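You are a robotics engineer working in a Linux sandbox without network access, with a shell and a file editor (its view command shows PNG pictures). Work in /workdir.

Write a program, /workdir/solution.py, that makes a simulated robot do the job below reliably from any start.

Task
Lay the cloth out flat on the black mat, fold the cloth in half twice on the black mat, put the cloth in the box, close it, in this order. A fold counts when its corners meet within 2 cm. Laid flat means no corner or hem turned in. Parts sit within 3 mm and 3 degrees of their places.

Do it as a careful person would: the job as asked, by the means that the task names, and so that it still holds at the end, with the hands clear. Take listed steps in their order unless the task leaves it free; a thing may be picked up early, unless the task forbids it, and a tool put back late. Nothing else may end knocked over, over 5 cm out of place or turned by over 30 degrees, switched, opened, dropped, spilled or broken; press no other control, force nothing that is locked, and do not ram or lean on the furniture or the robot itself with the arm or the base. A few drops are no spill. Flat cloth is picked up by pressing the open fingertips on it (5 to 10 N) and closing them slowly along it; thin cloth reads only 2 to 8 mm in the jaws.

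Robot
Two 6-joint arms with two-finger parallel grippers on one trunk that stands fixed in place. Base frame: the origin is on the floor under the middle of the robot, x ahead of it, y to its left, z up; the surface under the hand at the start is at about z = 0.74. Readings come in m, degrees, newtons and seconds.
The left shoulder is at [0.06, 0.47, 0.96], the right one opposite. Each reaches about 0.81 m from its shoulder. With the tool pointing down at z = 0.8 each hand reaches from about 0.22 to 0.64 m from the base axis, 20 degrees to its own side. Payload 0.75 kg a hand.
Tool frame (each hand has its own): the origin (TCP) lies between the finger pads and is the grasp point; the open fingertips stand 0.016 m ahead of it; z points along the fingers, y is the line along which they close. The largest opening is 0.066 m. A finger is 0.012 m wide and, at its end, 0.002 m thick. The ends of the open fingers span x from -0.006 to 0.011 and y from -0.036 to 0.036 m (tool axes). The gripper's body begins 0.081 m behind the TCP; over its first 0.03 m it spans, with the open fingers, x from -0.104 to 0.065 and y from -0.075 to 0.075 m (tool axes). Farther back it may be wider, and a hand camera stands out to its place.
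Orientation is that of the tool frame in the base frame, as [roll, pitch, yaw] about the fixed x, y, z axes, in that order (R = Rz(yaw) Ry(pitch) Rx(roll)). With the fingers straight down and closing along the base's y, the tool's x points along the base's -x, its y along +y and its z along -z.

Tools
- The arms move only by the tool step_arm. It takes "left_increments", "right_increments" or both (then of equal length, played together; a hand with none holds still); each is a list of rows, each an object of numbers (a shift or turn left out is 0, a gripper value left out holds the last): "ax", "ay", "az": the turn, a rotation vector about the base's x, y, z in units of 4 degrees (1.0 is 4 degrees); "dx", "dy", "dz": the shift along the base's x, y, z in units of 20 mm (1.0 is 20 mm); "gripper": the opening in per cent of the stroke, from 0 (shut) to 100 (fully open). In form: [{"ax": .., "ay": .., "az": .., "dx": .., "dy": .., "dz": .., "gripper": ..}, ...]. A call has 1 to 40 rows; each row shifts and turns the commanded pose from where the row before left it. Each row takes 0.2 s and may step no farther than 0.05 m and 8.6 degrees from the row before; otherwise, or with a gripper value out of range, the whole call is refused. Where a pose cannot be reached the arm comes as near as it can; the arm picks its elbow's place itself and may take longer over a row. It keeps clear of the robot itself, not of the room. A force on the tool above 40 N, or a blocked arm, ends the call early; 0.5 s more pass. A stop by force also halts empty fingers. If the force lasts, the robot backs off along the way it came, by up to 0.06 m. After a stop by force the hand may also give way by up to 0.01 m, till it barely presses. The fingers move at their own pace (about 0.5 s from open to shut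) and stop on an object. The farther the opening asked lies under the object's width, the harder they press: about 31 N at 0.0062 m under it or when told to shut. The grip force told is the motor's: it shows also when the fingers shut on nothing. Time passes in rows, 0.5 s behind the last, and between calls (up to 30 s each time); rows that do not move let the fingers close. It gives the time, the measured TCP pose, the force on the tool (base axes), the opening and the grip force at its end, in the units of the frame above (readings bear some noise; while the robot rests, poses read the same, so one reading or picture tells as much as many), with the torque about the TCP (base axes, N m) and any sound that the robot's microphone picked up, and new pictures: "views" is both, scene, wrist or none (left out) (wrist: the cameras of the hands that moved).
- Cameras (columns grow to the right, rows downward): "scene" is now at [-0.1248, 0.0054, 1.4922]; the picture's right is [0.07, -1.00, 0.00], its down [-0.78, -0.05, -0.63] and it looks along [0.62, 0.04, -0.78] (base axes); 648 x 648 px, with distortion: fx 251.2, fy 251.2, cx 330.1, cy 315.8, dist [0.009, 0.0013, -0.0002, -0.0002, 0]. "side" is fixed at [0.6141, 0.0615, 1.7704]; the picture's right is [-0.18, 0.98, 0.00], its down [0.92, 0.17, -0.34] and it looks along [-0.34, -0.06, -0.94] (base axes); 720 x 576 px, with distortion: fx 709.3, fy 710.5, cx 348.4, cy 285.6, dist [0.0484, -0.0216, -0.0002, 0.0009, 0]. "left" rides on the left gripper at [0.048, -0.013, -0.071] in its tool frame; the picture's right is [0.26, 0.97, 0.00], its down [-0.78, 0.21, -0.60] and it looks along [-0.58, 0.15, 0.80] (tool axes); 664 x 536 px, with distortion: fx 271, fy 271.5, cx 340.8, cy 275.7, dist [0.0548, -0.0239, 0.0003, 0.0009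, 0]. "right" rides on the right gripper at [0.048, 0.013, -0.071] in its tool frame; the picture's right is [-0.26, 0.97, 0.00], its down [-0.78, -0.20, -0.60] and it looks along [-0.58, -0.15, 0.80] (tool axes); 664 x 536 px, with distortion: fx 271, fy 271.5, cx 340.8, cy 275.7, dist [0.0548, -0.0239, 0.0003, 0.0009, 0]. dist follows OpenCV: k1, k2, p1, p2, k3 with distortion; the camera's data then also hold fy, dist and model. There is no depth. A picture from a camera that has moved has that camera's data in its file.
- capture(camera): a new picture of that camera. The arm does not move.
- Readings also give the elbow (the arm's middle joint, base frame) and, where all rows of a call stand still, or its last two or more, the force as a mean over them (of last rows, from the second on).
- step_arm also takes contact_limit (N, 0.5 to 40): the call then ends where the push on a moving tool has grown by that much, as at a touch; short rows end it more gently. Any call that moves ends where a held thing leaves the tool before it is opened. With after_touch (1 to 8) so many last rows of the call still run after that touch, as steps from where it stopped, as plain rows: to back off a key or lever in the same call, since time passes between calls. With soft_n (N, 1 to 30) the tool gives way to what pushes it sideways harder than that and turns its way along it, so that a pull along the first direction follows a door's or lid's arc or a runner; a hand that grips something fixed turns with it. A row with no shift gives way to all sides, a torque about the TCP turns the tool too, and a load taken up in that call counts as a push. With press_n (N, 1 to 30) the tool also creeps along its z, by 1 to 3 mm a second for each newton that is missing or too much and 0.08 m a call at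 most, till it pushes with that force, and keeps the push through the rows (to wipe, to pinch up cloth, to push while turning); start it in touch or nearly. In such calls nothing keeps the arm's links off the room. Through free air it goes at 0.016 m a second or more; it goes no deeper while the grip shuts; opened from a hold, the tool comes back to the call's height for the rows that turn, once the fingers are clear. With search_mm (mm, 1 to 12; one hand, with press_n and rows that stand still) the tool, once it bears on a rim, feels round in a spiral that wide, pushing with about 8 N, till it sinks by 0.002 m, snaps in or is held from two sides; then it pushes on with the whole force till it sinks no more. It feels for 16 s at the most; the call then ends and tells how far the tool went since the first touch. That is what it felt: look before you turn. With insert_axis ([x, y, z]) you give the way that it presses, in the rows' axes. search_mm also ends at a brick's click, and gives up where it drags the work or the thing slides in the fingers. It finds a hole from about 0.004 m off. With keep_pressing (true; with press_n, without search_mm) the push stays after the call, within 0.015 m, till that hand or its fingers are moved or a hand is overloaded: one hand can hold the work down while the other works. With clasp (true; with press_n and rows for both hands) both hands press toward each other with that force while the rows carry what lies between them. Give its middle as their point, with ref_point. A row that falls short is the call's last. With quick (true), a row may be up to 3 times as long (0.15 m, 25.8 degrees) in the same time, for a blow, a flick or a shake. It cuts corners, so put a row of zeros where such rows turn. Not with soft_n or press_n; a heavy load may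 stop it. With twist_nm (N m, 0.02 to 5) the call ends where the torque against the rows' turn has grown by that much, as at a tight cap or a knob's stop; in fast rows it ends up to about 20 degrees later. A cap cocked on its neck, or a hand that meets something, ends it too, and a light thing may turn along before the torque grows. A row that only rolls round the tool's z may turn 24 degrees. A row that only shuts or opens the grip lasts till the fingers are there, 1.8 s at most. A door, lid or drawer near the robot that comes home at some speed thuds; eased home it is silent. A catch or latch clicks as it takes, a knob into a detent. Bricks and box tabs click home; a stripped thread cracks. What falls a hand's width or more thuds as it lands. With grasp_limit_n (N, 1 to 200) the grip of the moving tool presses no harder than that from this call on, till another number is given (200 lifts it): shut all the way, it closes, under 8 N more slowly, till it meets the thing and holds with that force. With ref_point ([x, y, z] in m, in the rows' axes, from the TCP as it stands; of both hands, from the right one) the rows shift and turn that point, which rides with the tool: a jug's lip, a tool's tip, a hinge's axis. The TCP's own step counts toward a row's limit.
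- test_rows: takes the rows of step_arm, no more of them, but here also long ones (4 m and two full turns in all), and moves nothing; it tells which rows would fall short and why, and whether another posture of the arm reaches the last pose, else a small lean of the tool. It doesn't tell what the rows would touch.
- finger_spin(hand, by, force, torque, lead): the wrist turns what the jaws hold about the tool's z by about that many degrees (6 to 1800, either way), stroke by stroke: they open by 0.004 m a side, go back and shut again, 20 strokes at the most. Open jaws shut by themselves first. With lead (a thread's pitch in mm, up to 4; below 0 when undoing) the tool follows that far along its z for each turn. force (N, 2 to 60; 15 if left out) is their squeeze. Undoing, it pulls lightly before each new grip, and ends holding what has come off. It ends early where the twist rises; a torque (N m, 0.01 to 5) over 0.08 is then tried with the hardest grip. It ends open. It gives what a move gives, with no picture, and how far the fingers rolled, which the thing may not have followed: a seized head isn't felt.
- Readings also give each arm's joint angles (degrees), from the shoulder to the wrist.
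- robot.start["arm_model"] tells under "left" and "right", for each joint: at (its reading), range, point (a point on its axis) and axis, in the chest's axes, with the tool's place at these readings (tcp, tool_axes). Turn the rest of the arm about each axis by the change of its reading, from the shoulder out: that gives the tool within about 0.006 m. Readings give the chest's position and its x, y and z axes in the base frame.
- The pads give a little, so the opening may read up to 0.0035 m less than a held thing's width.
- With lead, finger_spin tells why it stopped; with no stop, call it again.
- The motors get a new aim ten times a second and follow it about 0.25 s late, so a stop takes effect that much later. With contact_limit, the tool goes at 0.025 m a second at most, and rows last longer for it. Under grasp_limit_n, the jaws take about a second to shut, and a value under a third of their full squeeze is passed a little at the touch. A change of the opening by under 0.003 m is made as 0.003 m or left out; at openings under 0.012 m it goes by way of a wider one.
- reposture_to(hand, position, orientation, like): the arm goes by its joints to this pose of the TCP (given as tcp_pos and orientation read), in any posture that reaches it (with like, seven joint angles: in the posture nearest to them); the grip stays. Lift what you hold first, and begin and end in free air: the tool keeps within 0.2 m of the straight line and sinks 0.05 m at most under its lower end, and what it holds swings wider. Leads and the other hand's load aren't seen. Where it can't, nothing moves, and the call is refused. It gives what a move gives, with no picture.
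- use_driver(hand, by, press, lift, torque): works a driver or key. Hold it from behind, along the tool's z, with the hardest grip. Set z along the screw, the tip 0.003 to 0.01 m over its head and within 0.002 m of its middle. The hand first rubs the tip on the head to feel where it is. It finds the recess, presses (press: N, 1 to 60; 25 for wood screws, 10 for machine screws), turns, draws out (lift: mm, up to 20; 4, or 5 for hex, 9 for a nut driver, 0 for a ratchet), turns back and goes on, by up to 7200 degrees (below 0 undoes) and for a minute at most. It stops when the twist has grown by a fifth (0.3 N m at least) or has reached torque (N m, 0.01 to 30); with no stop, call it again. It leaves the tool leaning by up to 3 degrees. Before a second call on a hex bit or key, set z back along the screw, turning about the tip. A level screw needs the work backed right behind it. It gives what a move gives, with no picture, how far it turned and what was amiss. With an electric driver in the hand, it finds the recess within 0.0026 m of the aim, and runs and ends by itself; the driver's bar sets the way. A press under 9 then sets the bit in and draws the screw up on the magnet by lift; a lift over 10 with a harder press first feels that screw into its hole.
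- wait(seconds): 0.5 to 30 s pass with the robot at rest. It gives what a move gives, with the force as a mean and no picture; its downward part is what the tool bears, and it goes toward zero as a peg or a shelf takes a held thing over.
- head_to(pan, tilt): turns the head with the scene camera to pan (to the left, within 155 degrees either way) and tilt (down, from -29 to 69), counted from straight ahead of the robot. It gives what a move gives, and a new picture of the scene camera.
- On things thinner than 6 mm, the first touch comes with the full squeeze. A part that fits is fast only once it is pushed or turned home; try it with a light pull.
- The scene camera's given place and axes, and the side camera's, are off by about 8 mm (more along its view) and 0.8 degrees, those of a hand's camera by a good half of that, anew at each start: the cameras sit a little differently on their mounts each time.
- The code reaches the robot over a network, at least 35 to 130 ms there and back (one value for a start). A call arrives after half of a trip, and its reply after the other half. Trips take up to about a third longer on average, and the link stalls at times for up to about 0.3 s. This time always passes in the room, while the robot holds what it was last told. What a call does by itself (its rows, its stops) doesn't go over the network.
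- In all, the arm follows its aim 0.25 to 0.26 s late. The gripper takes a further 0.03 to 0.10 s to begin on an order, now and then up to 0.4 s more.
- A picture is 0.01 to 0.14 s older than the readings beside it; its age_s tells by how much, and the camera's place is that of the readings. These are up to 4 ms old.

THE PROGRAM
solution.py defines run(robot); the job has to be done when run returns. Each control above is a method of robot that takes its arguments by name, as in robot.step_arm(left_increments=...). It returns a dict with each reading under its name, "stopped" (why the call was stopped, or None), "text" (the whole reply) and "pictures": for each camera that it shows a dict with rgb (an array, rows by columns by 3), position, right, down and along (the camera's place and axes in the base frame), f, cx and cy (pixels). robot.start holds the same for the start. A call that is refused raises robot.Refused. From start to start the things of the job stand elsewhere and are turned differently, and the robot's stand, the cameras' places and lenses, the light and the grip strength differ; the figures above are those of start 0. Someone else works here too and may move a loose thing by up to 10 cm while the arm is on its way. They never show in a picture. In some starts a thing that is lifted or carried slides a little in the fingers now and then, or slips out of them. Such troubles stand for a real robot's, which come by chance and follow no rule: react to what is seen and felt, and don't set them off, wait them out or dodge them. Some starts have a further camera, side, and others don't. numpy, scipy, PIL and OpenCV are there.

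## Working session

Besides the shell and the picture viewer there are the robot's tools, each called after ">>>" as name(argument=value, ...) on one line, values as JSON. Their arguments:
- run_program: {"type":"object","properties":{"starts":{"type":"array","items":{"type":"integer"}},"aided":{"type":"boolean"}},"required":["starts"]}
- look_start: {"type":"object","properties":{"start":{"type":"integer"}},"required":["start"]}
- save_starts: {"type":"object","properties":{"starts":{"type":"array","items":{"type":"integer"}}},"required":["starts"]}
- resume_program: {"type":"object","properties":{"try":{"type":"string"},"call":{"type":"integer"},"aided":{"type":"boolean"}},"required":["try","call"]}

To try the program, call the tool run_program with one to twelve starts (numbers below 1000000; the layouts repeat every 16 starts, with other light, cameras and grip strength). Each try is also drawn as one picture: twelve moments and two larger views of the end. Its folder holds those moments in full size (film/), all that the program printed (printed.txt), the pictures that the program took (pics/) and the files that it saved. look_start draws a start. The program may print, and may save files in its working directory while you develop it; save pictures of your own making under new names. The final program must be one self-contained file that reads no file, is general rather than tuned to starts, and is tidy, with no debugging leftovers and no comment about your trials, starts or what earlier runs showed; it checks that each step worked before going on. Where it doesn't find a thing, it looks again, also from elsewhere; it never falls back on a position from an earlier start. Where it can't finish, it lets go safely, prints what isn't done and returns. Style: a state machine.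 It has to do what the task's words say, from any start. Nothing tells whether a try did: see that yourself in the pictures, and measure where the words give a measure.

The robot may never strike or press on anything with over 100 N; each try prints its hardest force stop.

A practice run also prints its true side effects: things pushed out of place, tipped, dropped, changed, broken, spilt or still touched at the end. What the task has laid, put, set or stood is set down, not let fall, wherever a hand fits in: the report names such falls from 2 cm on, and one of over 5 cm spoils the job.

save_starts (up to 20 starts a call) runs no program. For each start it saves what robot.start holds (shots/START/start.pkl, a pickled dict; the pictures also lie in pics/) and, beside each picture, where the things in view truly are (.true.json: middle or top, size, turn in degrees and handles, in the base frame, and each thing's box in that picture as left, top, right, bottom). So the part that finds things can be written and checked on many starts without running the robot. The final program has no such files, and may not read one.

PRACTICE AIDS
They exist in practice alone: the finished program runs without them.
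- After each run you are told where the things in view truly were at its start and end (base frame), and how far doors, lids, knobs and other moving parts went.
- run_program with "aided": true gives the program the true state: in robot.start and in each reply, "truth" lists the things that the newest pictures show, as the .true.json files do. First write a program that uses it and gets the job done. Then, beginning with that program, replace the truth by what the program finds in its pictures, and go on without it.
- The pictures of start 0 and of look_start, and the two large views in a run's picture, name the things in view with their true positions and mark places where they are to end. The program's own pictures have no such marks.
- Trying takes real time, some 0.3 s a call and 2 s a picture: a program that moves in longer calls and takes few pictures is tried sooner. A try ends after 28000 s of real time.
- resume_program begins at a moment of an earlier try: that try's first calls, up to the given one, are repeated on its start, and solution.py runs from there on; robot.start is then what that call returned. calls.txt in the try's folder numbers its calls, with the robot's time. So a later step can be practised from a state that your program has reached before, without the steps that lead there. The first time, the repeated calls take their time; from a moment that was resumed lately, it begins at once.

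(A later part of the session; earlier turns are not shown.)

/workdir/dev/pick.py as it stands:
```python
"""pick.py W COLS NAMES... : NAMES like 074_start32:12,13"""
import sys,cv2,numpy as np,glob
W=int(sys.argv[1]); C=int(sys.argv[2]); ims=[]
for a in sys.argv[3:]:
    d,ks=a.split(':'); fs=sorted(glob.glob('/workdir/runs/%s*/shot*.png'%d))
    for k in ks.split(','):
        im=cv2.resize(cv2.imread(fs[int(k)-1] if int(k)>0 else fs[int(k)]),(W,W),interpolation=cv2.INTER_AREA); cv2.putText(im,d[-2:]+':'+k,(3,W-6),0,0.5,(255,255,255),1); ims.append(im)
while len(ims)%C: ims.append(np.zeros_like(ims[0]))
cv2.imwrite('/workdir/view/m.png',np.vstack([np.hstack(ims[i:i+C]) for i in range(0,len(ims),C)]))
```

```bash
cd /workdir && cat src/h_fold.py src/g_box.py
```

```text
# ---------------------------------------------------------------- folding

class Folder:
    """Folds by lifting the fold line and laying the two halves down together, their corners trailing."""
    HANG = 0.92               # height of the fingertips while the halves hang free
    OPENING = 0.052
    LEAN = 16                 # of the fingers that take two hems at once
    PUSH, INSET, BACK, CREST = 0.026, 0.007, 0.010, 0.010
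    LAYER = 0.0012            # thickness of the cloth
    DESCENT = ((0.005, 0.891), (0.122, 0.860), (0.208, 0.79), (0.232, 0.765), (0.24, 0.753))       # distance gone and height
    TRAIL = 38.0
    FOLD_BITE = (0.002, 0.042)
    EAR = -25.0
    EAR_BACK, EAR_HEIGHT = 0.011, 0.016
    TAIL = 0.17               # from the held corner to the point about which the folded cloth swings
    SWING = ((0.0, 0.165, 0.785), (0.08, 0.163, 0.80), (0.26, 0.168, 0.80), (0.45, 0.173, 0.80),
             (0.63, 0.172, 0.82), (0.82, 0.168, 0.84), (1.0, 0.172, 0.84))      # share of the swing, reach and height
    WAY_IN = 115.0            # heading of the box's diagonal along which the cloth is drawn in
    ENTRY = ((-0.094, -0.02, 0.835, 0.0), (-0.03, 0.008, 0.83, 0.1), (0.044, 0.012, 0.825, 0.5),
             (0.086, 0.0, 0.81, 0.9), (0.082, 0.0, 0.765, 1.0))                 # along that diagonal, beside it, height and share of the turn

    def __init__(self, rig, room, hands):
        self.rig, self.room, self.hands = rig, room, hands
        self.tail = None          # a point near the four free corners of the folded cloth
        self.ear = np.zeros(2)  #dev

    def apex(self, square):
        """Which corner of the folded cloth is the one where both folds cross."""
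        return (int(np.linalg.norm(square.corners - self.tail, axis=1).argmin()) + 2) % 4

    def lay(self, start, way, trail=0.0):
        """Carries the held fold line to `start`, turns it across `way` and lays it down along that.

        On the way down the fingers tilt back by `trail` degrees, since layers that bend together shift on each other.
        """
        hands = self.hands
        tips = {side: hands.tip(side)[:2] for side in SIDES}
        middle = (tips["left"] + tips["right"]) / 2
        tips = {side: tip + unit(tip - middle) * 0.002 for side, tip in tips.items()}
        twist = wrap(90.0 - heading(tips["left"] - tips["right"]))
        course = [(middle, 0.80, 0.0, 0.0), (middle, self.HANG, 0.0, 0.0), (start, self.HANG, twist, 0.0)]
        course += [(start + way * gone, z, twist, trail * min(1.0, gone / 0.2)) for gone, z in self.DESCENT]
        ways = {side: [(at_height(point, z) + rot_z(angle) @ at_height(tips[side] - middle, 0.0), hands.closing(side) + angle,
                        at_height(across(way), 0.0) * tilt) for point, z, angle, tilt in course] for side in SIDES}
        hands.carry({side: points[:3] for side, points in ways.items()}, step=0.015, rest=2)
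        JOB.truth('hang %s' % [self.rig.arms[k].opening for k in SIDES]); JOB.side_shot('hang')  #dev
        hands.carry({side: points[3:] for side, points in ways.items()}, step=0.015, rest=2)
        JOB.truth('laid %s %s' % ([self.rig.arms[k].opening for k in SIDES], [self.rig.arms[k].R[:, 2].round(2) for k in SIDES]))  #dev

    def once(self, square):
        """Folds the flat cloth across the middle of its left and right hems."""
        corners = square.corners
        middles = {"left": (corners[0] + corners[3]) / 2, "right": (corners[1] + corners[2]) / 2}
        line = unit(middles["left"] - middles["right"])
        grips = self.room.together(*[self.room.grips(side, middles[side] - SIGN[side] * line * 0.010, heading(across(line)), 0.046)
                                     for side in SIDES], 0.04)
        if not grips:
            raise Trouble("the hems are out of reach")
        self.hands.approach(grips)
        if self.hands.pinch(grips, tries=3):
            self.lay(np.array([0.215, -0.05]), direction(0.0))
        self.hands.let_go(SIDES)

    def heel_axes(self, point, line, lean):
        """The left hand closing across this line, its fingers pointing a little along it."""
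        return turn(at_height(across(line), 0.0) * -lean) @ hand_axes(self.room.natural("left", point, heading(across(line))))

    @staticmethod
    def heel(R):
        """The edge of the leaning fingertips that touches, from the TCP."""
        return R @ [0.008 if R[2, 0] < 0 else -0.004, 0.0, TIP]

    def heel_height(self):
        arm = self.rig.arms["left"]
        return (arm.p + self.heel(arm.R))[2]

    def heel_pose(self, point, R):
        return at_height(point, TABLE + 0.002) - self.heel(R), R

    def feel(self, point, R, within):
        """Sets the heel of the left fingers down to within so much of this point; returns its height."""
        arm, aim = self.rig.arms["left"], point
        for _ in range(3):
            if self.hands.tip("left")[2] < TABLE + 0.02:
                self.rig.go({"left": raised(self.hands.pose("left"), 0.03)})
            self.hands.touch_down({"left": self.heel_pose(aim, R)})
            heel = arm.p + self.heel(arm.R)
            miss = heel[:2] - point
            if abs(miss @ unit(R[:2, 0])) < within and norm(miss) < within + 0.002:
                break
            aim = aim - 0.5 * miss
        log('  FEEL', (1000 * miss).round(1), round(1000 * (heel[2] - TABLE), 2), arm.force, 'roll %.2f' % math.degrees(arm.R[2, 1]))  #dev
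        return heel[2]

    def level(self, point, R):
        """Finds by touch how the open left fingers stand level on the mat at this point; returns their axes and the mat's height."""
        arm, heights, slopes = self.rig.arms["left"], [], []
        axis = unit(np.cross(R[:, 1], UP))
        for roll in (2.5, -2.5):
            heights.append(self.feel(point, turn(axis * roll) @ R, 0.006))
            slopes.append(arm.R[2, 1])
        half = arm.opening / 2 + 0.001
        error = ((heights[0] - heights[1]) / half - sum(slopes)) / 2
        log('  LEVEL %.2f' % math.degrees(error), np.degrees(slopes))  #dev
        return turn(axis * -math.degrees(error)) @ R, heights[0] - half * (slopes[0] + error)

    def layers_at(self, square, k):
        """Feels how many layers lie a little way in from this corner."""
        corner, out = square.corners[k], square.outward[k]
        R = self.heel_axes(corner, out, 20)
        self.rig.park(["right"])
        self.hands.approach([Grip("left", self.heel_pose(corner + out * 0.008, R), None, 0.0, 0.0)])
        mat, top = (self.feel(corner - out * inset, R, within) for inset, within in ((-0.008, 0.004), (0.018, 0.002)))
        self.hands.lift_off(["left"])
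        log('  THICK %.2f' % ((top - mat) / self.LAYER))  #dev
        return (top - mat) / self.LAYER

    def take_hems(self, hem, line):
        """The left hand takes both layers of the strip at this point of its hems; True if it holds them.

        A pinch gathers only the layer that the fingers rest on. So the upper hem is pushed back and the lower one
        is pinched into a ridge; then the upper one is drawn back over that ridge and gathered round it.
        """
        hands, R = self.hands, self.heel_axes(hem, line, self.LEAN)
        if self.room.clearance(*self.heel_pose(hem - line * 0.009, R), self.OPENING) < 0.003:
            raise Trouble("there is no room at the hems")
        self.rig.park(["right"])
        hands.approach([Grip("left", self.heel_pose(hem, R), None, self.OPENING, 0.0)])
        R, mat = self.level(hem - line * 0.012, R)
        for push in (self.PUSH, 0.012, 0.012):
            self.feel(hem + line * (0.016 if push == self.PUSH else 0.022), R, 0.005)
            hands.press(["left"], 6.0)
            hands.shove({"left": line * push}, 6.0)
            layers = round((self.feel(hem + line * self.INSET, R, 0.002) - mat) / self.LAYER)
            log('  LAYERS', layers); JOB.wide('left', 'layers %d' % layers)  #dev
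            if layers <= 1:
                break
        hands.shut(["left"])
        hands.keep_going({"left": [raised(hands.pose("left"), 0.004)]}, step=0.01)
        log('  SHUT', self.rig.arms['left'].opening); JOB.wide('left', 'first'); JOB.truth('first')  #dev
        hands.open(["left"], self.OPENING)
        self.feel(hem + line * 0.027, R, 0.004)
        JOB.wide('left', 'again')  #dev
        hands.press(["left"], 6.0)
        hands.shove({"left": -line * self.BACK}, 6.0)
        JOB.wide('left', 'back')  #dev
        crest = raised(hands.pose("left"), mat + self.CREST - self.heel_height())
        self.rig.go({"left": raised(crest, 0.010)})
        self.rig.go({"left": raised(crest, 0.010)}, opening=0.028, rest=2)
        self.rig.settle({"left": crest}, step=0.005)
        log('  CREST', hands.tip('left'), round(1000 * (self.heel_height() - mat), 1)); JOB.wide('left', 'crest')  #dev
        hands.shut(["left"], 0.0)
        hands.keep_going({"left": [raised(hands.pose("left"), 0.003)]}, step=0.01)
        log('  HEMS', self.rig.arms['left'].opening); JOB.wide('left', 'held'); JOB.truth('held')  #dev
        return hands.holds("left")

    def take_fold(self, point, line):
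        """The right hand comes in low beside the left one and pinches the strip's folded edge; True if it holds it."""
        rig, room, along = self.rig, self.room, across(line)
        tip = at_height(self.hands.tip("left"), TABLE + 0.012)
        lefts = [Grip("left", with_tip(tip, hand_axes(heading(along), lean)), heading(along), 0.0, 0.4 * lean) for lean in range(self.LEAN, 52, 3)]
        lefts = [grip for grip in lefts if rig.arms["left"].margin(*grip.pose) > 3.0 and room.clearance(*grip.pose) > 0.006]
        grips = room.together(lefts, room.grips("right", point - line * self.FOLD_BITE[0], heading(along), self.FOLD_BITE[1]), 0.040)
        if not grips:
            raise Trouble("the folded edge is out of reach")
        left, right = grips
        self.hands.keep_going({"left": [left.pose]}, step=0.01)
        rig.swing({"right": raised(moved(right.pose, -along * 0.10), 0.06)}, right.opening, rest=0)
        rig.follow({"right": [raised(moved(right.pose, -along * 0.07), 0.035), raised(right.pose, 0.025)]}, rest=0)
        JOB.truth('leaned %d %d' % (lean_of(left.pose), lean_of(right.pose)))  #dev
        return self.hands.pinch([right], tries=3)

    def twice(self, outline, square):
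        """Folds the strip across the middle of its hems, which are near, and of its folded edge."""
        along = unit(square.corners[0] + square.corners[3] - square.corners[1] - square.corners[2])
        line = -across(along)
        depths = (outline.rim[np.abs((outline.rim - square.middle) @ along) < 0.03] - square.middle) @ line
        hem, fold = (square.middle + line * np.median(part) for part in (depths[depths < 0], depths[depths > 0]))
        self.tail = np.array([0.45, 0.08])
        if not self.take_hems(hem, line):
            self.hands.let_go(["left"])
        elif self.take_fold(fold, line) and self.hands.holds("left"):
            self.lay(np.array([0.56, 0.0]), direction(180.0), self.TRAIL)
            self.raise_ear()
            self.hands.let_go(SIDES)
        else:
            self.hands.let_go(SIDES)

    def raise_ear(self):
        """Creases the corner that the right hand holds so that it stands up, to be taken again by its faces."""
        hands = self.hands
        tip, tilt = hands.tip("right")[:2] - [self.EAR_BACK, 0.0], np.array([0.0, -self.EAR, 0.0])
        hands.carry({"right": [(at_height(tip, TABLE + height), hands.closing("right"), tilt) for height in (self.EAR_HEIGHT, 0.007)]})
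        hands.press(["right"], 8.0)
        log('  EAR', hands.tip('right'), self.rig.arms['right'].R[:, 2], self.rig.arms['right'].opening); JOB.truth('ear')  #dev
        self.ear = hands.tip("right")[:2]  #dev
        self.rig.go({"right": raised(hands.pose("right"), 0.005)})

    def take_apex(self, square, k):
        """The left hand takes the corner where both folds cross: by its ear, else with a pinch. True if it holds it."""
        hands, corner = self.hands, square.corners[k]
        spine, inward = (unit(square.corners[(k + way) % 4] - corner) for way in (-1, 1))
        log('  EAROFF', ((self.ear - corner) @ np.c_[spine, inward] * 1000).round())  #dev
        self.rig.park(["right"])
        for along in (0.013, 0.019):
            for grip in self.room.grips("left", corner + inward * 0.015 + spine * along, heading(inward), 0.036, height=TABLE + 0.005)[:1]:
                grip.pose = with_tip(tip_of(grip.pose), turn(at_height(spine, 0.0) * -10.0) @ grip.pose[1])
                hands.approach([grip])
                self.rig.settle({"left": grip.pose}, step=0.008)
                hands.shut(["left"], 0.0)
                hands.keep_going({"left": [raised(hands.pose("left"), 0.012)]}, step=0.01)
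                log('  TAKEN', self.rig.arms['left'].opening)  #dev
                if hands.holds("left"):
                    return True
                hands.let_go(["left"])
        grips = self.room.grips("left", corner - square.outward[k] * 0.017, heading(across(square.outward[k])), 0.056)[:1]
        if not grips:
            raise Trouble("the folded cloth is out of reach")
        hands.approach(grips)
        return hands.pinch(grips, tries=2)

    def stow(self, square):
        """Swings the folded cloth round on the mat and draws it over the rim into the box.

        It trails behind the corner where both folds cross, so that its layers stay on each other.
        """
        hands, box, k = self.hands, self.room.places["box"], self.apex(square)
        if self.take_apex(square, k):
            out, first = heading(square.outward[k]), hands.closing("left")
            self.tail = hands.tip("left")[:2] - direction(out) * self.TAIL
            into = self.WAY_IN + wrap(box[2] + 45.0 - self.WAY_IN, 90.0)
            swing = wrap(heading(box[:2] - direction(into) * 0.10 - self.tail) - out)
            turning = [(at_height(self.tail + direction(out + swing * t) * reach, z), first + swing * t) for t, reach, z in self.SWING]
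            bend = wrap(into - out - swing)
            entering = [(at_height(box[:2] + direction(into) * gone + across(direction(into)) * (0.009 * t - wide * bend / 40.0), z),
                         first + swing + bend * t) for gone, wide, z, t in self.ENTRY]
            for way in (turning, entering):
                if hands.holds("left"):
                    hands.carry({"left": way}, 0.014, without=("inside",))
                    JOB.truth('way %s' % self.rig.arms['left'].opening); JOB.box_side('way')  #dev
        hands.let_go(["left"], 0.024)

    def retrieve(self, spots):
        """Pinches the cloth at the most central of these spots in the box and takes it back to the mat."""
        hands, box = self.hands, self.room.places["box"]
        covered = (np.linalg.norm(spots[:, None] - spots[None, ::4], axis=2) < 0.025).sum(1)
        spot = spots[np.argmax(covered / covered.max() - 8.0 * np.linalg.norm(spots - box[:2], axis=1))]
        grips = self.room.grips("left", spot, box[2], 0.05, leeway=45, height=TABLE + 0.004, without=("inside",))
        if not grips:
            raise Trouble("the cloth in the box is out of reach")
        hands.approach(grips[:1])
        if hands.pinch(grips[:1], tries=2):
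            way = (at_height(spot, 0.90), at_height(spot, 1.08), (0.46, 0.0, 1.08), (0.45, -0.02, 0.95), (0.36, 0.06, 0.755))
            hands.carry({"left": [(point, hands.closing("left")) for point in way]}, without=("inside",))
        hands.let_go(["left"])

# ---------------------------------------------------------------- box and lid

def taken_along(pose, place, goal, rise=0.0):
    """The pose of a hand once it has taken a thing from one place (x, y, yaw) to another."""
    Z = rot_z(goal[2] - place[2])
    return at_height(goal, rise) + Z @ (pose[0] - at_height(place, 0.0)), Z @ pose[1]


class Mover:
    """Slides the box by a wall and carries the lid by its handle."""
    HANDLE = (0.013, 0.022)       # openings of the jaws on the lid's handle
    WALL = (0.0012, 0.009)        # and on the wall of the box

    def __init__(self, rig, room, eyes):
        self.rig, self.room, self.eyes = rig, room, eyes

    def jaws(self, side, opening):
        self.rig.play({side: [(self.rig.arms[side].goal, opening, 0.0)] * 4}, contact=True)

    def holds(self, side, openings):
        return openings[0] < self.rig.arms[side].opening < openings[1]

    def plan(self, grips, place, goals, rise, strict=0.0, fits=lambda way: True):
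        """The easiest grip, and the goal, with which the thing can be taken all the way; `strict` weighs the first goal's yaw."""
        options = [(grip.cost + abs(goal[2] - place[2]) / 12 + 500 * norm(goal[:2] - goals[0][:2]) + strict * abs(goal[2] - goals[0][2]), grip, goal)
                   for grip in grips for goal in goals]
        for _, grip, goal in sorted(options, key=lambda option: option[0]):
            arm = self.rig.arms[grip.side]
            places = [place + (goal - place) * t for t in np.linspace(0, 1, 13)]
            way = [taken_along(grip.pose, place, there, rise) for there in places]
            joints = np.array([arm.joints_for(*pose) for pose in way])
            if min(arm.margin(*pose) for pose in way) > 1.5 and np.abs(np.diff(joints, axis=0)).max() < 90.0 and fits(places):
                return grip, goal
        raise Trouble("no grip takes it all the way")

    def grasp(self, grip, openings):
        """Shuts the jaws on what lies under the grip; False, with the hand clear again, if it is not there."""
        rig, side = self.rig, grip.side
        rig.swing(self.room.above({side: grip.pose}), grip.opening, rest=0)
        rig.go({side: raised(grip.pose, 0.035)})
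        if rig.settle({side: grip.pose}, step=0.008, tries=2) and norm(rig.arms[side].p - grip.pose[0]) < 0.006:
            self.jaws(side, max(0.0, openings[0] - 0.005))
            log('  GRASP', side, rig.arms[side].opening, (rig.arms[side].p - grip.pose[0]) * 1000)  #dev
            if self.holds(side, openings):
                return True
        self.release(side, grip.opening)
        return False

    def release(self, side, opening):
        self.jaws(side, opening)
        pose = self.rig.arms[side].p, self.rig.arms[side].R
        self.rig.follow({side: [raised(pose, 0.03), self.room.above({side: pose})[side]]}, step=0.02, rest=0)

    def slide_box(self, place, leeway, short=0.0):
        """One go at sliding the box to this place, give or take `leeway` degrees, or up to `short` nearer to the arm.

        Returns where it was grasped, or None.
        """
        box, spot = self.eyes.find("box", "left"), place[:2]
        twist = wrap(place[2] - box[2], 90.0)
        twist -= np.clip(twist, -leeway, leeway)
        grips = []
        for outward in (direction(box[2] + 90.0 * k) for k in range(4)):
            for grip in self.room.grips("left", box[:2] + outward * (BOX_HALF - 0.0025), heading(outward), 0.035,
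                                        height=TABLE + BOX_HEIGHT - 0.02, without=("box",)):
                along = outward @ unit(spot - box[:2])
                grip.cost += min(1.0, norm(spot - box[:2]) / 0.06) * (100 * (1.0 - abs(along)) + 15 * (along < 0))
                grips.append(grip)
        nearer = unit(self.rig.arms["left"].shoulder[:2] - spot) * short
        grip, goal = self.plan(grips, box, [np.r_[spot + nearer * t, box[2] + twist * share] for t in (0.0, 1.0) for share in (1.0, 0.5, 0.0)], 0.0, 2.0)
        if not self.grasp(grip, self.WALL):
            return None
        end = taken_along(grip.pose, box, goal)
        self.rig.follow({"left": [raised(grip.pose, 0.003), raised(end, 0.003), end]}, step=0.015, contact=True)
        self.release("left", 0.03)
        self.room.places["box"] = goal
        return box

    def take_lid(self, side, goals, foot=TABLE, rise=0.0):
        """Grasps the handle; returns the lid's place, the grip and the goal it suits, or None."""
        lid = self.eyes.find("lid", side, foot)
        height = foot + LID_PLATE[1] + 0.005 + (max(0.0, self.eyes.excess["lid"]) if foot > TABLE else 0.0)
        grips = self.room.grips(side, lid, lid[2] + 90.0, 0.05, height=height, without=("lid",))
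        if not grips and foot == TABLE:
            return self.draw_lid(side, lid)
        goals = [np.r_[goal[:2], lid[2] + wrap(goal[2] - lid[2]) + extra] for goal in goals for extra in (-360.0, 0.0, 360.0)]

        def fits(way):
            gaps = [self.room.floor_gaps(square(there, BOX_HALF), ("lid", "box") if rise else ("lid",)).min() for there in way]
            return min(gaps) > min(0.006, gaps[0], gaps[-1]) - 0.002

        grip, goal = self.plan(grips, lid, goals, rise, fits=fits)
        return (lid, grip, goal) if self.grasp(grip, self.HANDLE) else None

    def draw_lid(self, side, lid):
        """Draws a lid that lies too far off for a level grip nearer, with the jaws loosely round its handle."""
        rig = self.rig
        wanted = {side: with_tip(at_height(lid, TABLE + LID_PLATE[1] + 0.014), hand_axes(self.room.natural(side, lid, lid[2] + 90.0)))}
        pose = self.room.bend(wanted, wanted, without=("lid",))[side]
        shift = unit(rig.arms[side].shoulder[:2] - lid[:2]) * 0.08
        rig.swing(self.room.above({side: pose}), 0.05, rest=0)
        if rig.follow({side: [raised(pose, 0.035), pose]}, step=0.01):
            self.jaws(side, 0.026)
            rig.go({side: moved(pose, shift)}, step=0.012, contact=True)
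            self.room.places["lid"] = lid + np.r_[shift, 0.0]
        self.release(side, 0.05)

    def move_lid(self, side, goals, foot=TABLE):
        """One go at setting the lid down at one of these places on the mat."""
        rise = 0.016 if foot == TABLE else 0.028
        taken = self.take_lid(side, goals, foot, 0.0 if foot == TABLE else rise)
        if taken:
            lid, grip, goal = taken
            way = [taken_along(grip.pose, lid, lid + (goal - lid) * t, rise) for t in np.linspace(0, 1, 5)]
            end = taken_along(grip.pose, lid, goal, TABLE - foot)
            if self.rig.follow({side: way + [raised(end, 0.016)]}, step=0.02):
                self.rig.go({side: raised(end, 0.002)}, step=0.004, contact=True)
                self.room.places["lid"] = goal
            elif self.holds(side, self.HANDLE):
                raise Trouble("the lid has met something")
            self.release(side, grip.opening)

    def close_box(self):
        """One go at setting the lid on the box."""
        rig, arm = self.rig, self.rig.arms["left"]
        box = self.eyes.find("box", "left")
        taken = self.take_lid("left", [box + [0.0, 0.0, 90.0 * k] for k in range(4)], rise=BOX_HEIGHT)
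        if not taken:
            return
        lid, grip, goal = taken
        held = arm.p.copy(), arm.R.copy()
        way = [taken_along(held, lid, lid + (goal - lid) * t, BOX_HEIGHT + 0.018) for t in np.linspace(0, 1, 5)]
        seat = taken_along(held, lid, goal, SEAT)
        if rig.follow({"left": way}, step=0.025) and rig.settle({"left": raised(seat, 0.016)}, within=0.0007, tries=4):
            log('  OVER', (arm.p - seat[0]) * 1000, turn_vector(arm.R @ seat[1].T), arm.opening)  #dev
            rig.go({"left": raised(seat, -0.003)}, step=0.003, contact=True)
            log('  SEAT', (arm.p - seat[0]) * 1000, turn_vector(arm.R @ seat[1].T), arm.force)  #dev
            if arm.p[2] > seat[0][2] + 0.002:
                rig.take(rig.robot.step_arm(left_increments=[{}] * 4, press_n=6, search_mm=6))
                arm.rebase()
                log('  SEARCHED', (arm.p - seat[0]) * 1000, rig.reply['text'][-300:])  #dev
        elif self.holds("left", self.HANDLE):
            raise Trouble("the lid has met something")
        self.release("left", grip.opening)
```

```bash
cd /workdir && python3 dev/pick.py 500 3 094:1,2,3,4,5,6
```

```text
(no output)
```

View /workdir/view/m.png

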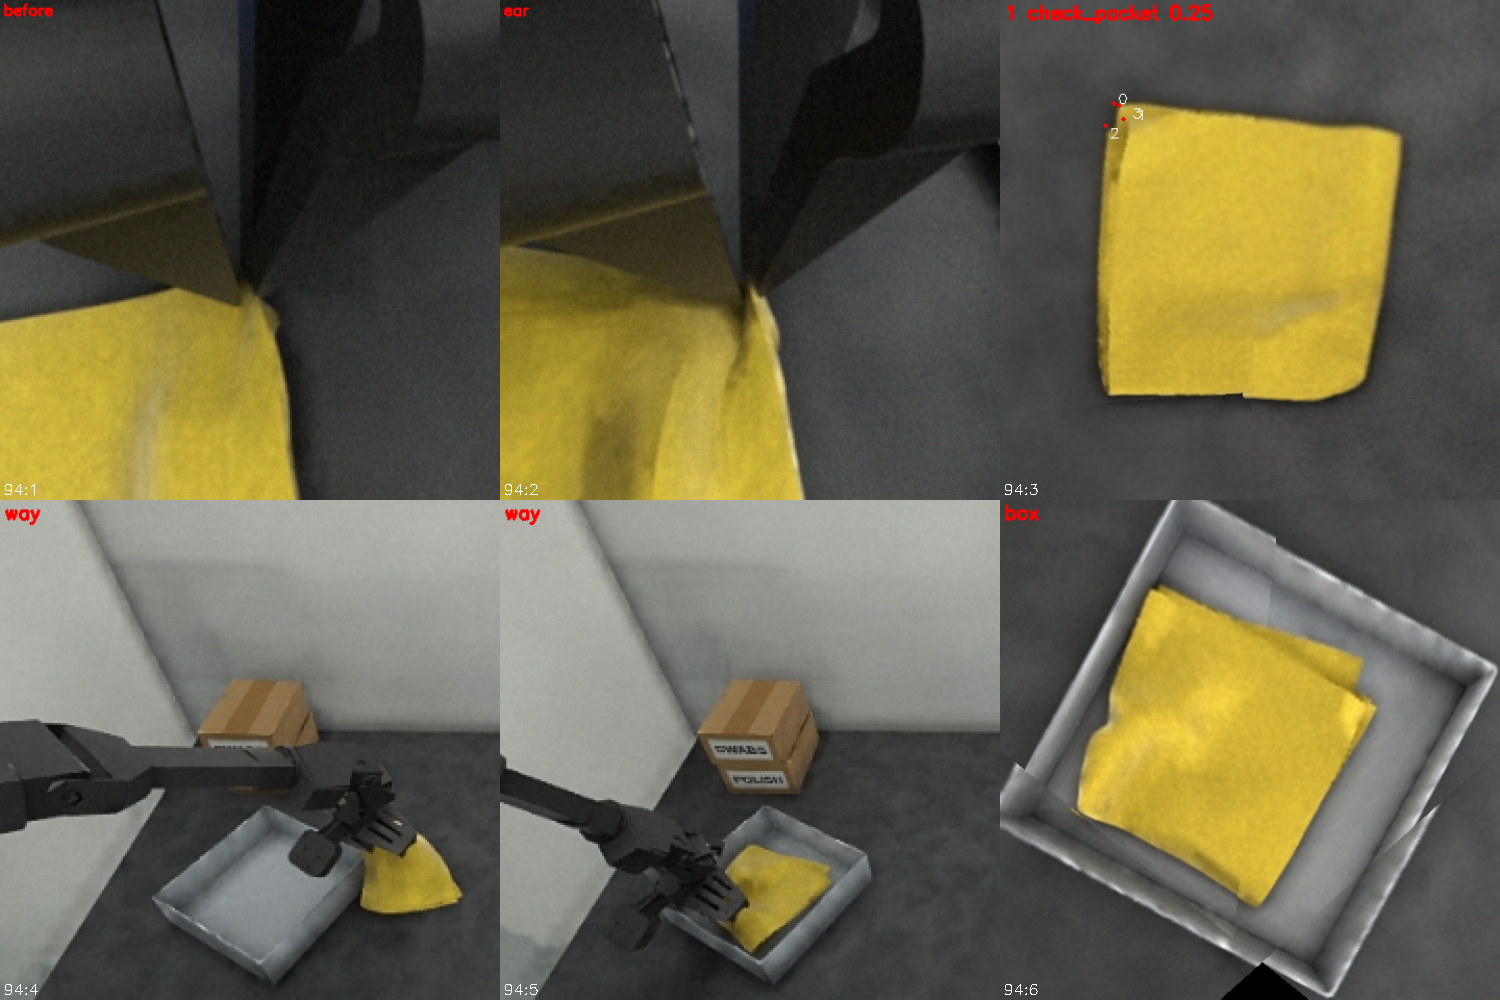

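```bash
cd /workdir && cat src/a_head.py src/b_arm.py
```

```text
"""Spread a crumpled cloth, fold it twice, put it in its box and close the box."""
import math

import cv2
import numpy as np
from scipy import ndimage
from scipy.optimize import least_squares
from scipy.spatial import ConvexHull
from scipy.spatial.transform import Rotation

SIDES = ("left", "right")
SIGN = {"left": 1.0, "right": -1.0}
OTHER = {"left": "right", "right": "left"}
NEAREST_HAND = {"box": "left", "lid": "right"}
UP = np.array([0.0, 0.0, 1.0])

TABLE = 0.740                 # height of the mat
TIP = 0.016                   # fingertips ahead of the TCP
STROKE = 0.066                # largest opening of the jaws
BOX_HALF, BOX_HEIGHT = 0.108, 0.060
LID_PLATE = (0.010, 0.014)    # lower and upper face of the lid's plate over its foot
LID_HEIGHT = 0.039            # top of its handle
SEAT = BOX_HEIGHT - LID_PLATE[0]      # the foot of the lid over the mat when the box is closed
CLOTH = 0.315                 # side of the cloth


class Trouble(Exception):
    """A step cannot be carried out."""


# ---------------------------------------------------------------- geometry

def rot_x(deg):
    c, s = math.cos(math.radians(deg)), math.sin(math.radians(deg))
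    return np.array([[1, 0, 0], [0, c, -s], [0, s, c]])


def rot_y(deg):
    c, s = math.cos(math.radians(deg)), math.sin(math.radians(deg))
    return np.array([[c, 0, s], [0, 1, 0], [-s, 0, c]])


def rot_z(deg):
    c, s = math.cos(math.radians(deg)), math.sin(math.radians(deg))
    return np.array([[c, -s, 0], [s, c, 0], [0, 0, 1]])


def turn(vector):
    """Matrix of a rotation vector in degrees."""
    return cv2.Rodrigues(np.radians(np.asarray(vector, float)))[0]


def turn_vector(matrix):
    return Rotation.from_matrix(matrix).as_rotvec(degrees=True)


def norm(v):
    return float(np.linalg.norm(v))


def unit(v):
    return np.asarray(v, float) / max(norm(v), 1e-9)


def heading(v):
    return math.degrees(math.atan2(v[1], v[0]))


def direction(deg):
    return np.array([math.cos(math.radians(deg)), math.sin(math.radians(deg))])


def across(v):
    return np.array([-v[1], v[0]])


def wrap(deg, period=360.0):
    return (deg + period / 2) % period - period / 2


def at_height(xy, z):
    return np.array([xy[0], xy[1], z], float)


def hand_axes(closing, lean=0.0):
    """Fingers down, closing along the heading `closing`, leaned about that line."""
    return rot_z(closing - 90.0) @ rot_y(180.0 - lean)


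def square(place, half):
    """The four corners of a square at place = (x, y, yaw)."""
    u = direction(place[2]) * half
    return np.array([place[:2] + a * u + b * across(u) for a, b in ((1, 1), (-1, 1), (-1, -1), (1, -1))])


# ---------------------------------------------------------------- arms

class Arm:
    """Kinematics of one arm, with its calibration and the state of its soft joints.

    Joints (degrees): waist, shoulder, elbow, forearm roll, wrist pitch, wrist roll.
    """
    LOW = np.array([-110.0, -60.0, 20.0, -80.0, 10.0, -165.0])
    HIGH = np.array([110.0, 77.5, 150.0, 80.0, 118.0, 165.0])
    BAND = np.array([0.15, 0.25, 0.36, 0.10, 0.15, 0.12])       # half the dead band of friction
    LOADED = np.array([0.0, 0.66, 0.0, 0.0, 0.0, 0.0])          # and how it grows with the joint's deflection
    GIVE = np.array([0.8, 0.25, 0.23, 3.0, 0.9, 3.0])           # degrees per N m
    BALLS = np.array([(0.0, y, -0.085, 0.033) for y in (-0.05, -0.025, 0.0, 0.025, 0.05)]
                     + [(x, 0.0, -0.118, 0.033) for x in (-0.08, -0.05)] + [(0.045, 0.0, -0.076, 0.024)]
                     + [(0.0, 0.0, z, 0.036) for z in (-0.13, -0.165, -0.2)]
                     + [(0.0, y, z, r) for y in (-0.024, 0.024) for z, r in ((-0.045, 0.030), (-0.005, 0.021))])

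    def __init__(self, side, start):
        model = start["arm_model"][side]
        points = np.array(model["point"])
        self.side = side
        self.shoulder = points[1] + np.array(start["chest position"])
        self.upper = norm(points[3] - points[1])
        self.fore = norm(points[5] - points[3])
        self.hand = norm(model["tcp"] - points[5])
        self.offsets = np.zeros(6)          # true minus read joint angles
        self.shift = np.zeros(3)            # true minus given place of the arm's foot
        self.slack = np.zeros(6)            # where each joint stands in its dead band, -1 to 1
        self.read(start)
        self.rebase()
        picture = start["pictures"][side]
        p, R = self.forward(self.q)
        self.lens = picture
        self.given_mount = (R.T @ (np.array(picture["position"]) - p), R.T @ camera_axes(picture))
        self.mount = self.given_mount

    def correct(self, errors):
        """Takes joint offsets (degrees), the camera's shift and turn (mm, degrees) and the foot's shift (mm)."""
        position, axes = self.given_mount
        self.offsets = errors[:6]
        self.mount = (position + axes @ errors[6:9] / 1000, axes @ turn(errors[9:12]))
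        self.shift = errors[12:15] / 1000

    def frames(self, q):
        a = rot_z(q[0]) @ rot_y(q[1])
        b = a @ rot_y(q[2])
        c = b @ rot_z(q[3])
        R = c @ rot_y(q[4]) @ rot_z(q[5])
        elbow = self.shoulder + a[:, 2] * self.upper
        wrist = elbow + b[:, 2] * self.fore
        axes = np.array([UP, a[:, 1], a[:, 1], b[:, 2], c[:, 1], R[:, 2]])
        points = np.array([self.shoulder, self.shoulder, elbow, wrist, wrist, wrist])
        return wrist + R[:, 2] * self.hand, R, axes, points

    def forward(self, q):
        return self.frames(q)[:2]

    def inverse(self, p, R):
        w = p - R[:, 2] * self.hand - self.shoulder
        cos = (w @ w - self.upper ** 2 - self.fore ** 2) / (2 * self.upper * self.fore)
        elbow = math.acos(min(1.0, max(-1.0, cos)))
        shoulder = math.atan2(math.hypot(w[0], w[1]), w[2]) - math.atan2(
            self.fore * math.sin(elbow), self.upper + self.fore * math.cos(elbow))
        waist, shoulder, elbow = heading(w), math.degrees(shoulder), math.degrees(elbow)
        W = (rot_z(waist) @ rot_y(shoulder + elbow)).T @ R
        wrist = (math.atan2(W[1, 2], W[0, 2]), math.acos(min(1.0, max(-1.0, W[2, 2]))),
                 math.atan2(W[2, 1], -W[2, 0]))
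        return np.r_[waist, shoulder, elbow, np.degrees(wrist)]

    def joints_for(self, p, R):
        """The joint readings at which the tool truly has this pose."""
        return self.inverse(p - self.shift, R) - self.offsets

    def pose_at(self, q):
        """The true pose of the tool at these joint readings."""
        p, R = self.forward(q + self.offsets)
        return p + self.shift, R

    def margin(self, p, R):
        """Degrees left to the nearest joint limit; below zero where the pose is out of reach."""
        q = self.joints_for(p, R)
        return float(min((q - self.LOW).min(), (self.HIGH - q).min()))

    def strain(self, p, R, roll):
        """By how many degrees, or for the reach millimetres, this pose comes too near to each limit, coming from this wrist roll."""
        q = self.joints_for(p, R)
        q[5] = roll + wrap(q[5] - roll)
        w = p - self.shift - R[:, 2] * self.hand - self.shoulder
        wrist = np.array([w[2], norm(w[:2])])
        elbow = self.upper * direction(min(self.HIGH[1] + self.offsets[1] - 4.0, heading(wrist) - 14.0))
        return [*np.delete(self.LOW + 3.0 - q, 2), *np.delete(q - self.HIGH + 3.0, 1), 1000 * (norm(wrist - elbow) - self.fore)]

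    @staticmethod
    def sag(q):
        a, b, c = np.sin(np.radians([q[1], q[1] + q[2], q[1] + q[2] + q[4]]))
        return np.array([0.0, 0.85 * a + 0.95 * b, 0.28 * b, 0.0, 0.2 * c, 0.0])

    def read(self, reply):
        R = Rotation.from_euler("xyz", reply[self.side + "_orientation"], degrees=True).as_matrix()
        self.q = self.inverse(np.array(reply[self.side + "_tcp_pos"]), R)
        self.p, self.R = self.pose_at(self.q)
        self.opening = reply[self.side + "_opening"]
        self.force = np.array(reply.get(self.side + "_mean force", reply[self.side + "_wrist_force"]))

    def aim_for(self, q, push):
        """The motors' aim that brings the joints to q and presses down there."""
        p, _, axes, points = self.frames(q)
        bend = self.GIVE * np.einsum("ij,ij->i", np.cross(points - p, UP * push), axes) - self.sag(q)
        return q + bend + (self.BAND + self.LOADED * np.abs(bend)) * self.slack

    def rebase(self):
        """The motors' aim follows from where the arm has come to rest."""
        self.goal = self.q.copy()
        self.aim = self.aim_for(self.q, 0.0)

    def rows(self, path):
        """Rows for step_arm along (joints, opening, push) steps, made good for sag and friction."""
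        rows = []
        p0, R0 = self.forward(self.aim)
        for q, opening, push in path:
            moving = np.abs(q - self.goal) > 0.04
            self.slack = np.where(moving, np.sign(q - self.goal), self.slack)
            self.goal = np.where(moving, q, self.goal)
            self.aim = self.aim_for(q, push)
            p1, R1 = self.forward(self.aim)
            shift, twist = (p1 - p0) / 0.02, turn_vector(R1 @ R0.T) / 4.0
            shift *= min(1.0, 2.45 / max(norm(shift), 1e-9))
            twist *= min(1.0, 2.1 / max(norm(twist), 1e-9))
            p0, R0 = p0 + shift * 0.02, turn(twist * 4.0) @ R0
            row = dict(zip(("dx", "dy", "dz", "ax", "ay", "az"), map(float, np.r_[shift, twist].round(6))))
            if opening is not None:
                row["gripper"] = float(np.clip(100.0 * opening / STROKE, 0.0, 100.0))
            rows.append(row)
        self.aim = self.inverse(p0, R0)
        return rows

    def balls(self, pose):
        """Balls (x, y, z, radius) that hold the hand and the forearm."""
        joints = self.frames(self.inverse(*pose))[3]
        forearm = np.c_[np.linspace(joints[2], joints[3], 7), np.full(7, 0.042)]
        return np.vstack([np.c_[pose[0] + self.BALLS[:, :3] @ pose[1].T, self.BALLS[:, 3]], forearm])

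    def camera_pose(self, q):
        p, R = self.pose_at(q)
        return p + R @ self.mount[0], R @ self.mount[1]


# ---------------------------------------------------------------- cameras

def camera_axes(picture):
    u, _, v = np.linalg.svd(np.array([picture["right"], picture["down"], picture["along"]], float).T)
    return u @ v


class View:
    """A picture with the pose of its camera."""

    def __init__(self, name, picture, q=None, opening=None):
        self.name, self.q, self.opening = name, q, opening
        self.rgb = np.asarray(picture["rgb"])
        self.given_pose = np.array(picture["position"], float), camera_axes(picture)
        self.C, self.R = self.given_pose
        self.f = picture["f"]
        self.K = np.array([[self.f, 0, picture["cx"]], [0, picture.get("fy", self.f), picture["cy"]], [0, 0, 1.0]])
        self.dist = np.array(picture.get("dist", np.zeros(5)), float)
        self.free = np.ones(self.rgb.shape[:2], bool)       # pixels that no finger covers

    def project(self, points):
        c = (np.asarray(points, float).reshape(-1, 3) - self.C) @ self.R
        x = c[:, :2] / np.maximum(c[:, 2:], 1e-3)
        r2 = np.minimum((x * x).sum(1, keepdims=True), 2.6)
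        k1, k2, p1, p2, k3 = self.dist
        xy = x[:, :1] * x[:, 1:]
        tangential = np.hstack([2 * p1 * xy + p2 * (r2 + 2 * x[:, :1] ** 2), 2 * p2 * xy + p1 * (r2 + 2 * x[:, 1:] ** 2)])
        x = x * (1 + r2 * (k1 + r2 * (k2 + r2 * k3))) + np.where(r2 < 2.6, tangential, 0.0)
        return x * [self.K[0, 0], self.K[1, 1]] + self.K[:2, 2]

    def normalised(self, pixels):
        return cv2.undistortPoints(np.asarray(pixels, float).reshape(-1, 1, 2), self.K, self.dist).reshape(-1, 2)

    def rays(self, pixels):
        x = self.normalised(pixels)
        return np.c_[x, np.ones(len(x))] @ self.R.T

    def on_plane(self, pixels, z):
        d = self.rays(pixels)
        return self.C + d * (z - self.C[2]) / np.minimum(d[:, 2:], -1e-3)

    def region(self, points):
        """Mask of the convex hull of these points in space."""
        mask = np.zeros(self.rgb.shape[:2], np.uint8)
        hull = cv2.convexHull(np.clip(self.project(points), -4000, 4000).astype(np.int32))
        return cv2.fillConvexPoly(mask, hull, 1) > 0


def finger_points(opening, side):
    """Points in the tool frame whose hull holds one finger (side is 1 or -1)."""
    levels = ((0.017, -0.005, 0.008, 0.004), (-0.032, -0.015, 0.018, 0.037), (-0.06, -0.025, 0.014, 0.038))
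    return np.array([[x, side * (opening / 2 + y), z] for z, x0, x1, wide in levels
                     for x in (x0, x1) for y in (-0.003, wide)])


# ---------------------------------------------------------------- the robot

class Rig:
    """Moves the arms in true base coordinates and takes calibrated pictures."""

    def __init__(self, robot):
        self.robot = robot
        self.arms = {side: Arm(side, robot.start) for side in SIDES}
        self.scene_error = np.zeros(6)
        self.reply = robot.start
        self.stopped = ""

    def take(self, reply):
        self.reply = reply
        for arm in self.arms.values():
            arm.read(reply)

    def spaces(self, lefts, rights):
        """Distance between the two arms for every pair of these poses."""
        a = np.array([self.arms["left"].balls(pose) for pose in lefts])[:, None, :, None]
        b = np.array([self.arms["right"].balls(pose) for pose in rights])[None, :, None, :]
        return (np.linalg.norm(a[..., :3] - b[..., :3], axis=-1) - a[..., 3] - b[..., 3]).min((2, 3))

    def space_along(self, paths):
        """The least distance between the arms on these paths."""
        length = len(next(iter(paths.values())))
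        poses = [[arm.pose_at(paths[side][k][0] if side in paths else arm.q) for k in range(length)] for side, arm in self.arms.items()]
        return min(self.spaces([left], [right])[0, 0] for left, right in zip(*poses))

    def play(self, paths, contact=False, **options):
        """Runs equally long paths of (joints, opening, push); False if the robot stopped early."""
        if self.space_along(paths) < min(0.0, self.space_along({"left": [(self.arms["left"].q,)]}) - 0.002):
            raise Trouble("the arms would meet")
        for first in range(0, len(next(iter(paths.values()))), 40):
            rows = {side + "_increments": self.arms[side].rows(path[first:first + 40]) for side, path in paths.items()}
            self.take(self.robot.step_arm(**rows, **options))
            short = [str(text) for key, text in self.reply.items() if "out of reach" in key]
            self.stopped = self.reply["stopped"] or " ".join(short)
            trace_call(self, rows)  #dev
            if self.stopped:
                log('   STOP t=%.0f' % self.reply['time'], self.stopped[:150])  #dev
                break
        for side in SIDES if self.stopped else () if contact else paths:
            self.arms[side].rebase()
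        if short and not contact:
            raise Trouble("an arm fell short of its way")
        return not self.stopped

    def slipped(self):
        """Whether the last move was stopped only because something moved in the jaws."""
        return "left the tool" in self.stopped

    def follow(self, routes, opening=None, step=0.025, twist=6.0, rest=1, **options):
        """Straight lines through the poses (p, R) of each hand's route, the hands in step."""
        starts = {side: self.arms[side].pose_at(self.arms[side].goal) for side in routes}
        paths = {side: [] for side in routes}
        for leg in range(len(next(iter(routes.values())))):
            moves = {side: (route[leg][0] - starts[side][0], turn_vector(route[leg][1] @ starts[side][1].T))
                     for side, route in routes.items()}
            count = max(1, math.ceil(max(max(norm(d) / step, norm(w) / twist) for d, w in moves.values())))
            for side, (d, w) in moves.items():
                p, R = starts[side]
                paths[side] += [(self.arms[side].joints_for(p + d * t, turn(w * t) @ R), opening, 0.0)
                                for t in np.arange(1, count + 1) / count]
                starts[side] = routes[side][leg]
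        return self.play({side: path + path[-1:] * rest for side, path in paths.items()}, **options)

    def go(self, poses, **options):
        return self.follow({side: [pose] for side, pose in poses.items()}, **options)

    def settle(self, poses, within=0.0012, tries=3, **options):
        """Goes to these poses and corrects what is left."""
        for _ in range(tries):
            if not self.go(poses, **options):
                return False
            if all(norm(self.arms[side].p - p) < within for side, (p, _) in poses.items()):
                break
        return True

    def swing_paths(self, poses, opening, rest):
        goals = {side: self.arms[side].joints_for(*pose) for side, pose in poses.items()}
        count = 1
        for side, q in goals.items():
            arm = self.arms[side]
            way = [arm.forward(arm.goal + (q - arm.goal) * t) for t in np.linspace(0, 1, 9)]
            for (p0, R0), (p1, R1) in zip(way, way[1:]):
                count = max(count, math.ceil(8 * max(norm(p1 - p0) / 0.04, norm(turn_vector(R1 @ R0.T)) / 7.8)))
        steps = np.r_[np.arange(1, count + 1) / count, np.ones(rest)]
        openings = opening if isinstance(opening, dict) else dict.fromkeys(goals, opening)
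        return {side: [(self.arms[side].goal + (q - self.arms[side].goal) * t, openings[side], 0.0) for t in steps] for side, q in goals.items()}

    def swing(self, poses, opening=None, rest=1):
        """Moves through free air by the joints; two arms that would come close go one after the other."""
        turns = [poses] + [{side: pose} for side, pose in poses.items() if len(poses) > 1]
        paths = [self.swing_paths(part, opening, rest) for part in turns]
        spaces = [min(0.02, self.space_along(path)) for path in paths]
        first = int(np.argmax(spaces))
        self.play(paths[first])
        others = {side: pose for side, pose in poses.items() if side not in turns[first]}
        if others:
            self.play(self.swing_paths(others, opening, rest))

    def parked(self, side):
        arm = self.arms[side]
        return arm.shoulder + [0.25, -0.05 * SIGN[side], 0.06], hand_axes(90.0 - 11.0 * SIGN[side])

    def park(self, sides=SIDES, opening=None):
        """Takes these hands out of the way and out of the head's view."""
        away = {side: self.parked(side) for side in sides if norm(self.arms[side].p - self.parked(side)[0]) > 0.03}
        if away:
            self.swing(away, opening)

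    def unlock(self, side):
        """Parks an arm that is stuck at a limit, in whatever way the robot finds."""
        p, R = self.parked(side)
        self.take(self.robot.reposture_to(hand=side, position=p.tolist(), orientation=Rotation.from_matrix(R).as_euler("xyz", degrees=True).tolist()))
        self.arms[side].rebase()

    def look(self, name):
        picture = self.robot.capture(camera=name)["pictures"][name]
        arm = self.arms.get(name)
        return self.place_view(View(name, picture, arm.q.copy(), arm.opening) if arm else View(name, picture))

    def pose_of(self, view):
        if view.name in self.arms:
            return self.arms[view.name].camera_pose(view.q)
        return view.given_pose[0] + self.scene_error[:3] / 1000, turn(self.scene_error[3:]) @ view.given_pose[1]

    def place_view(self, view):
        """Gives the view its calibrated pose and masks the fingers in it."""
        view.C, view.R = self.pose_of(view)
        if view.name in self.arms:
            arm = self.arms[view.name]
            p, R = arm.pose_at(view.q)
            covered = np.zeros_like(view.free)
            for finger in (1, -1):
                covered |= view.region(p + finger_points(view.opening, finger) @ R.T)
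            view.free = ~ndimage.binary_dilation(np.maximum.accumulate(covered, axis=0), iterations=5)
        return view

    def viewpoint(self, side, target, distance, lean, roll, row=115):
        """Tool pose from which the hand's camera sees the target above the fingers."""
        arm = self.arms[side]
        ray = arm.mount[1] @ unit([0.0, (row - arm.lens["cy"]) / arm.lens["f"], 1.0])
        p = np.asarray(target, float)
        for _ in range(4):
            R = rot_z(heading(p - arm.shoulder)) @ rot_y(180.0 - lean) @ rot_z(roll)
            p = target - R @ (ray * distance + arm.mount[0])
        return p, R
```

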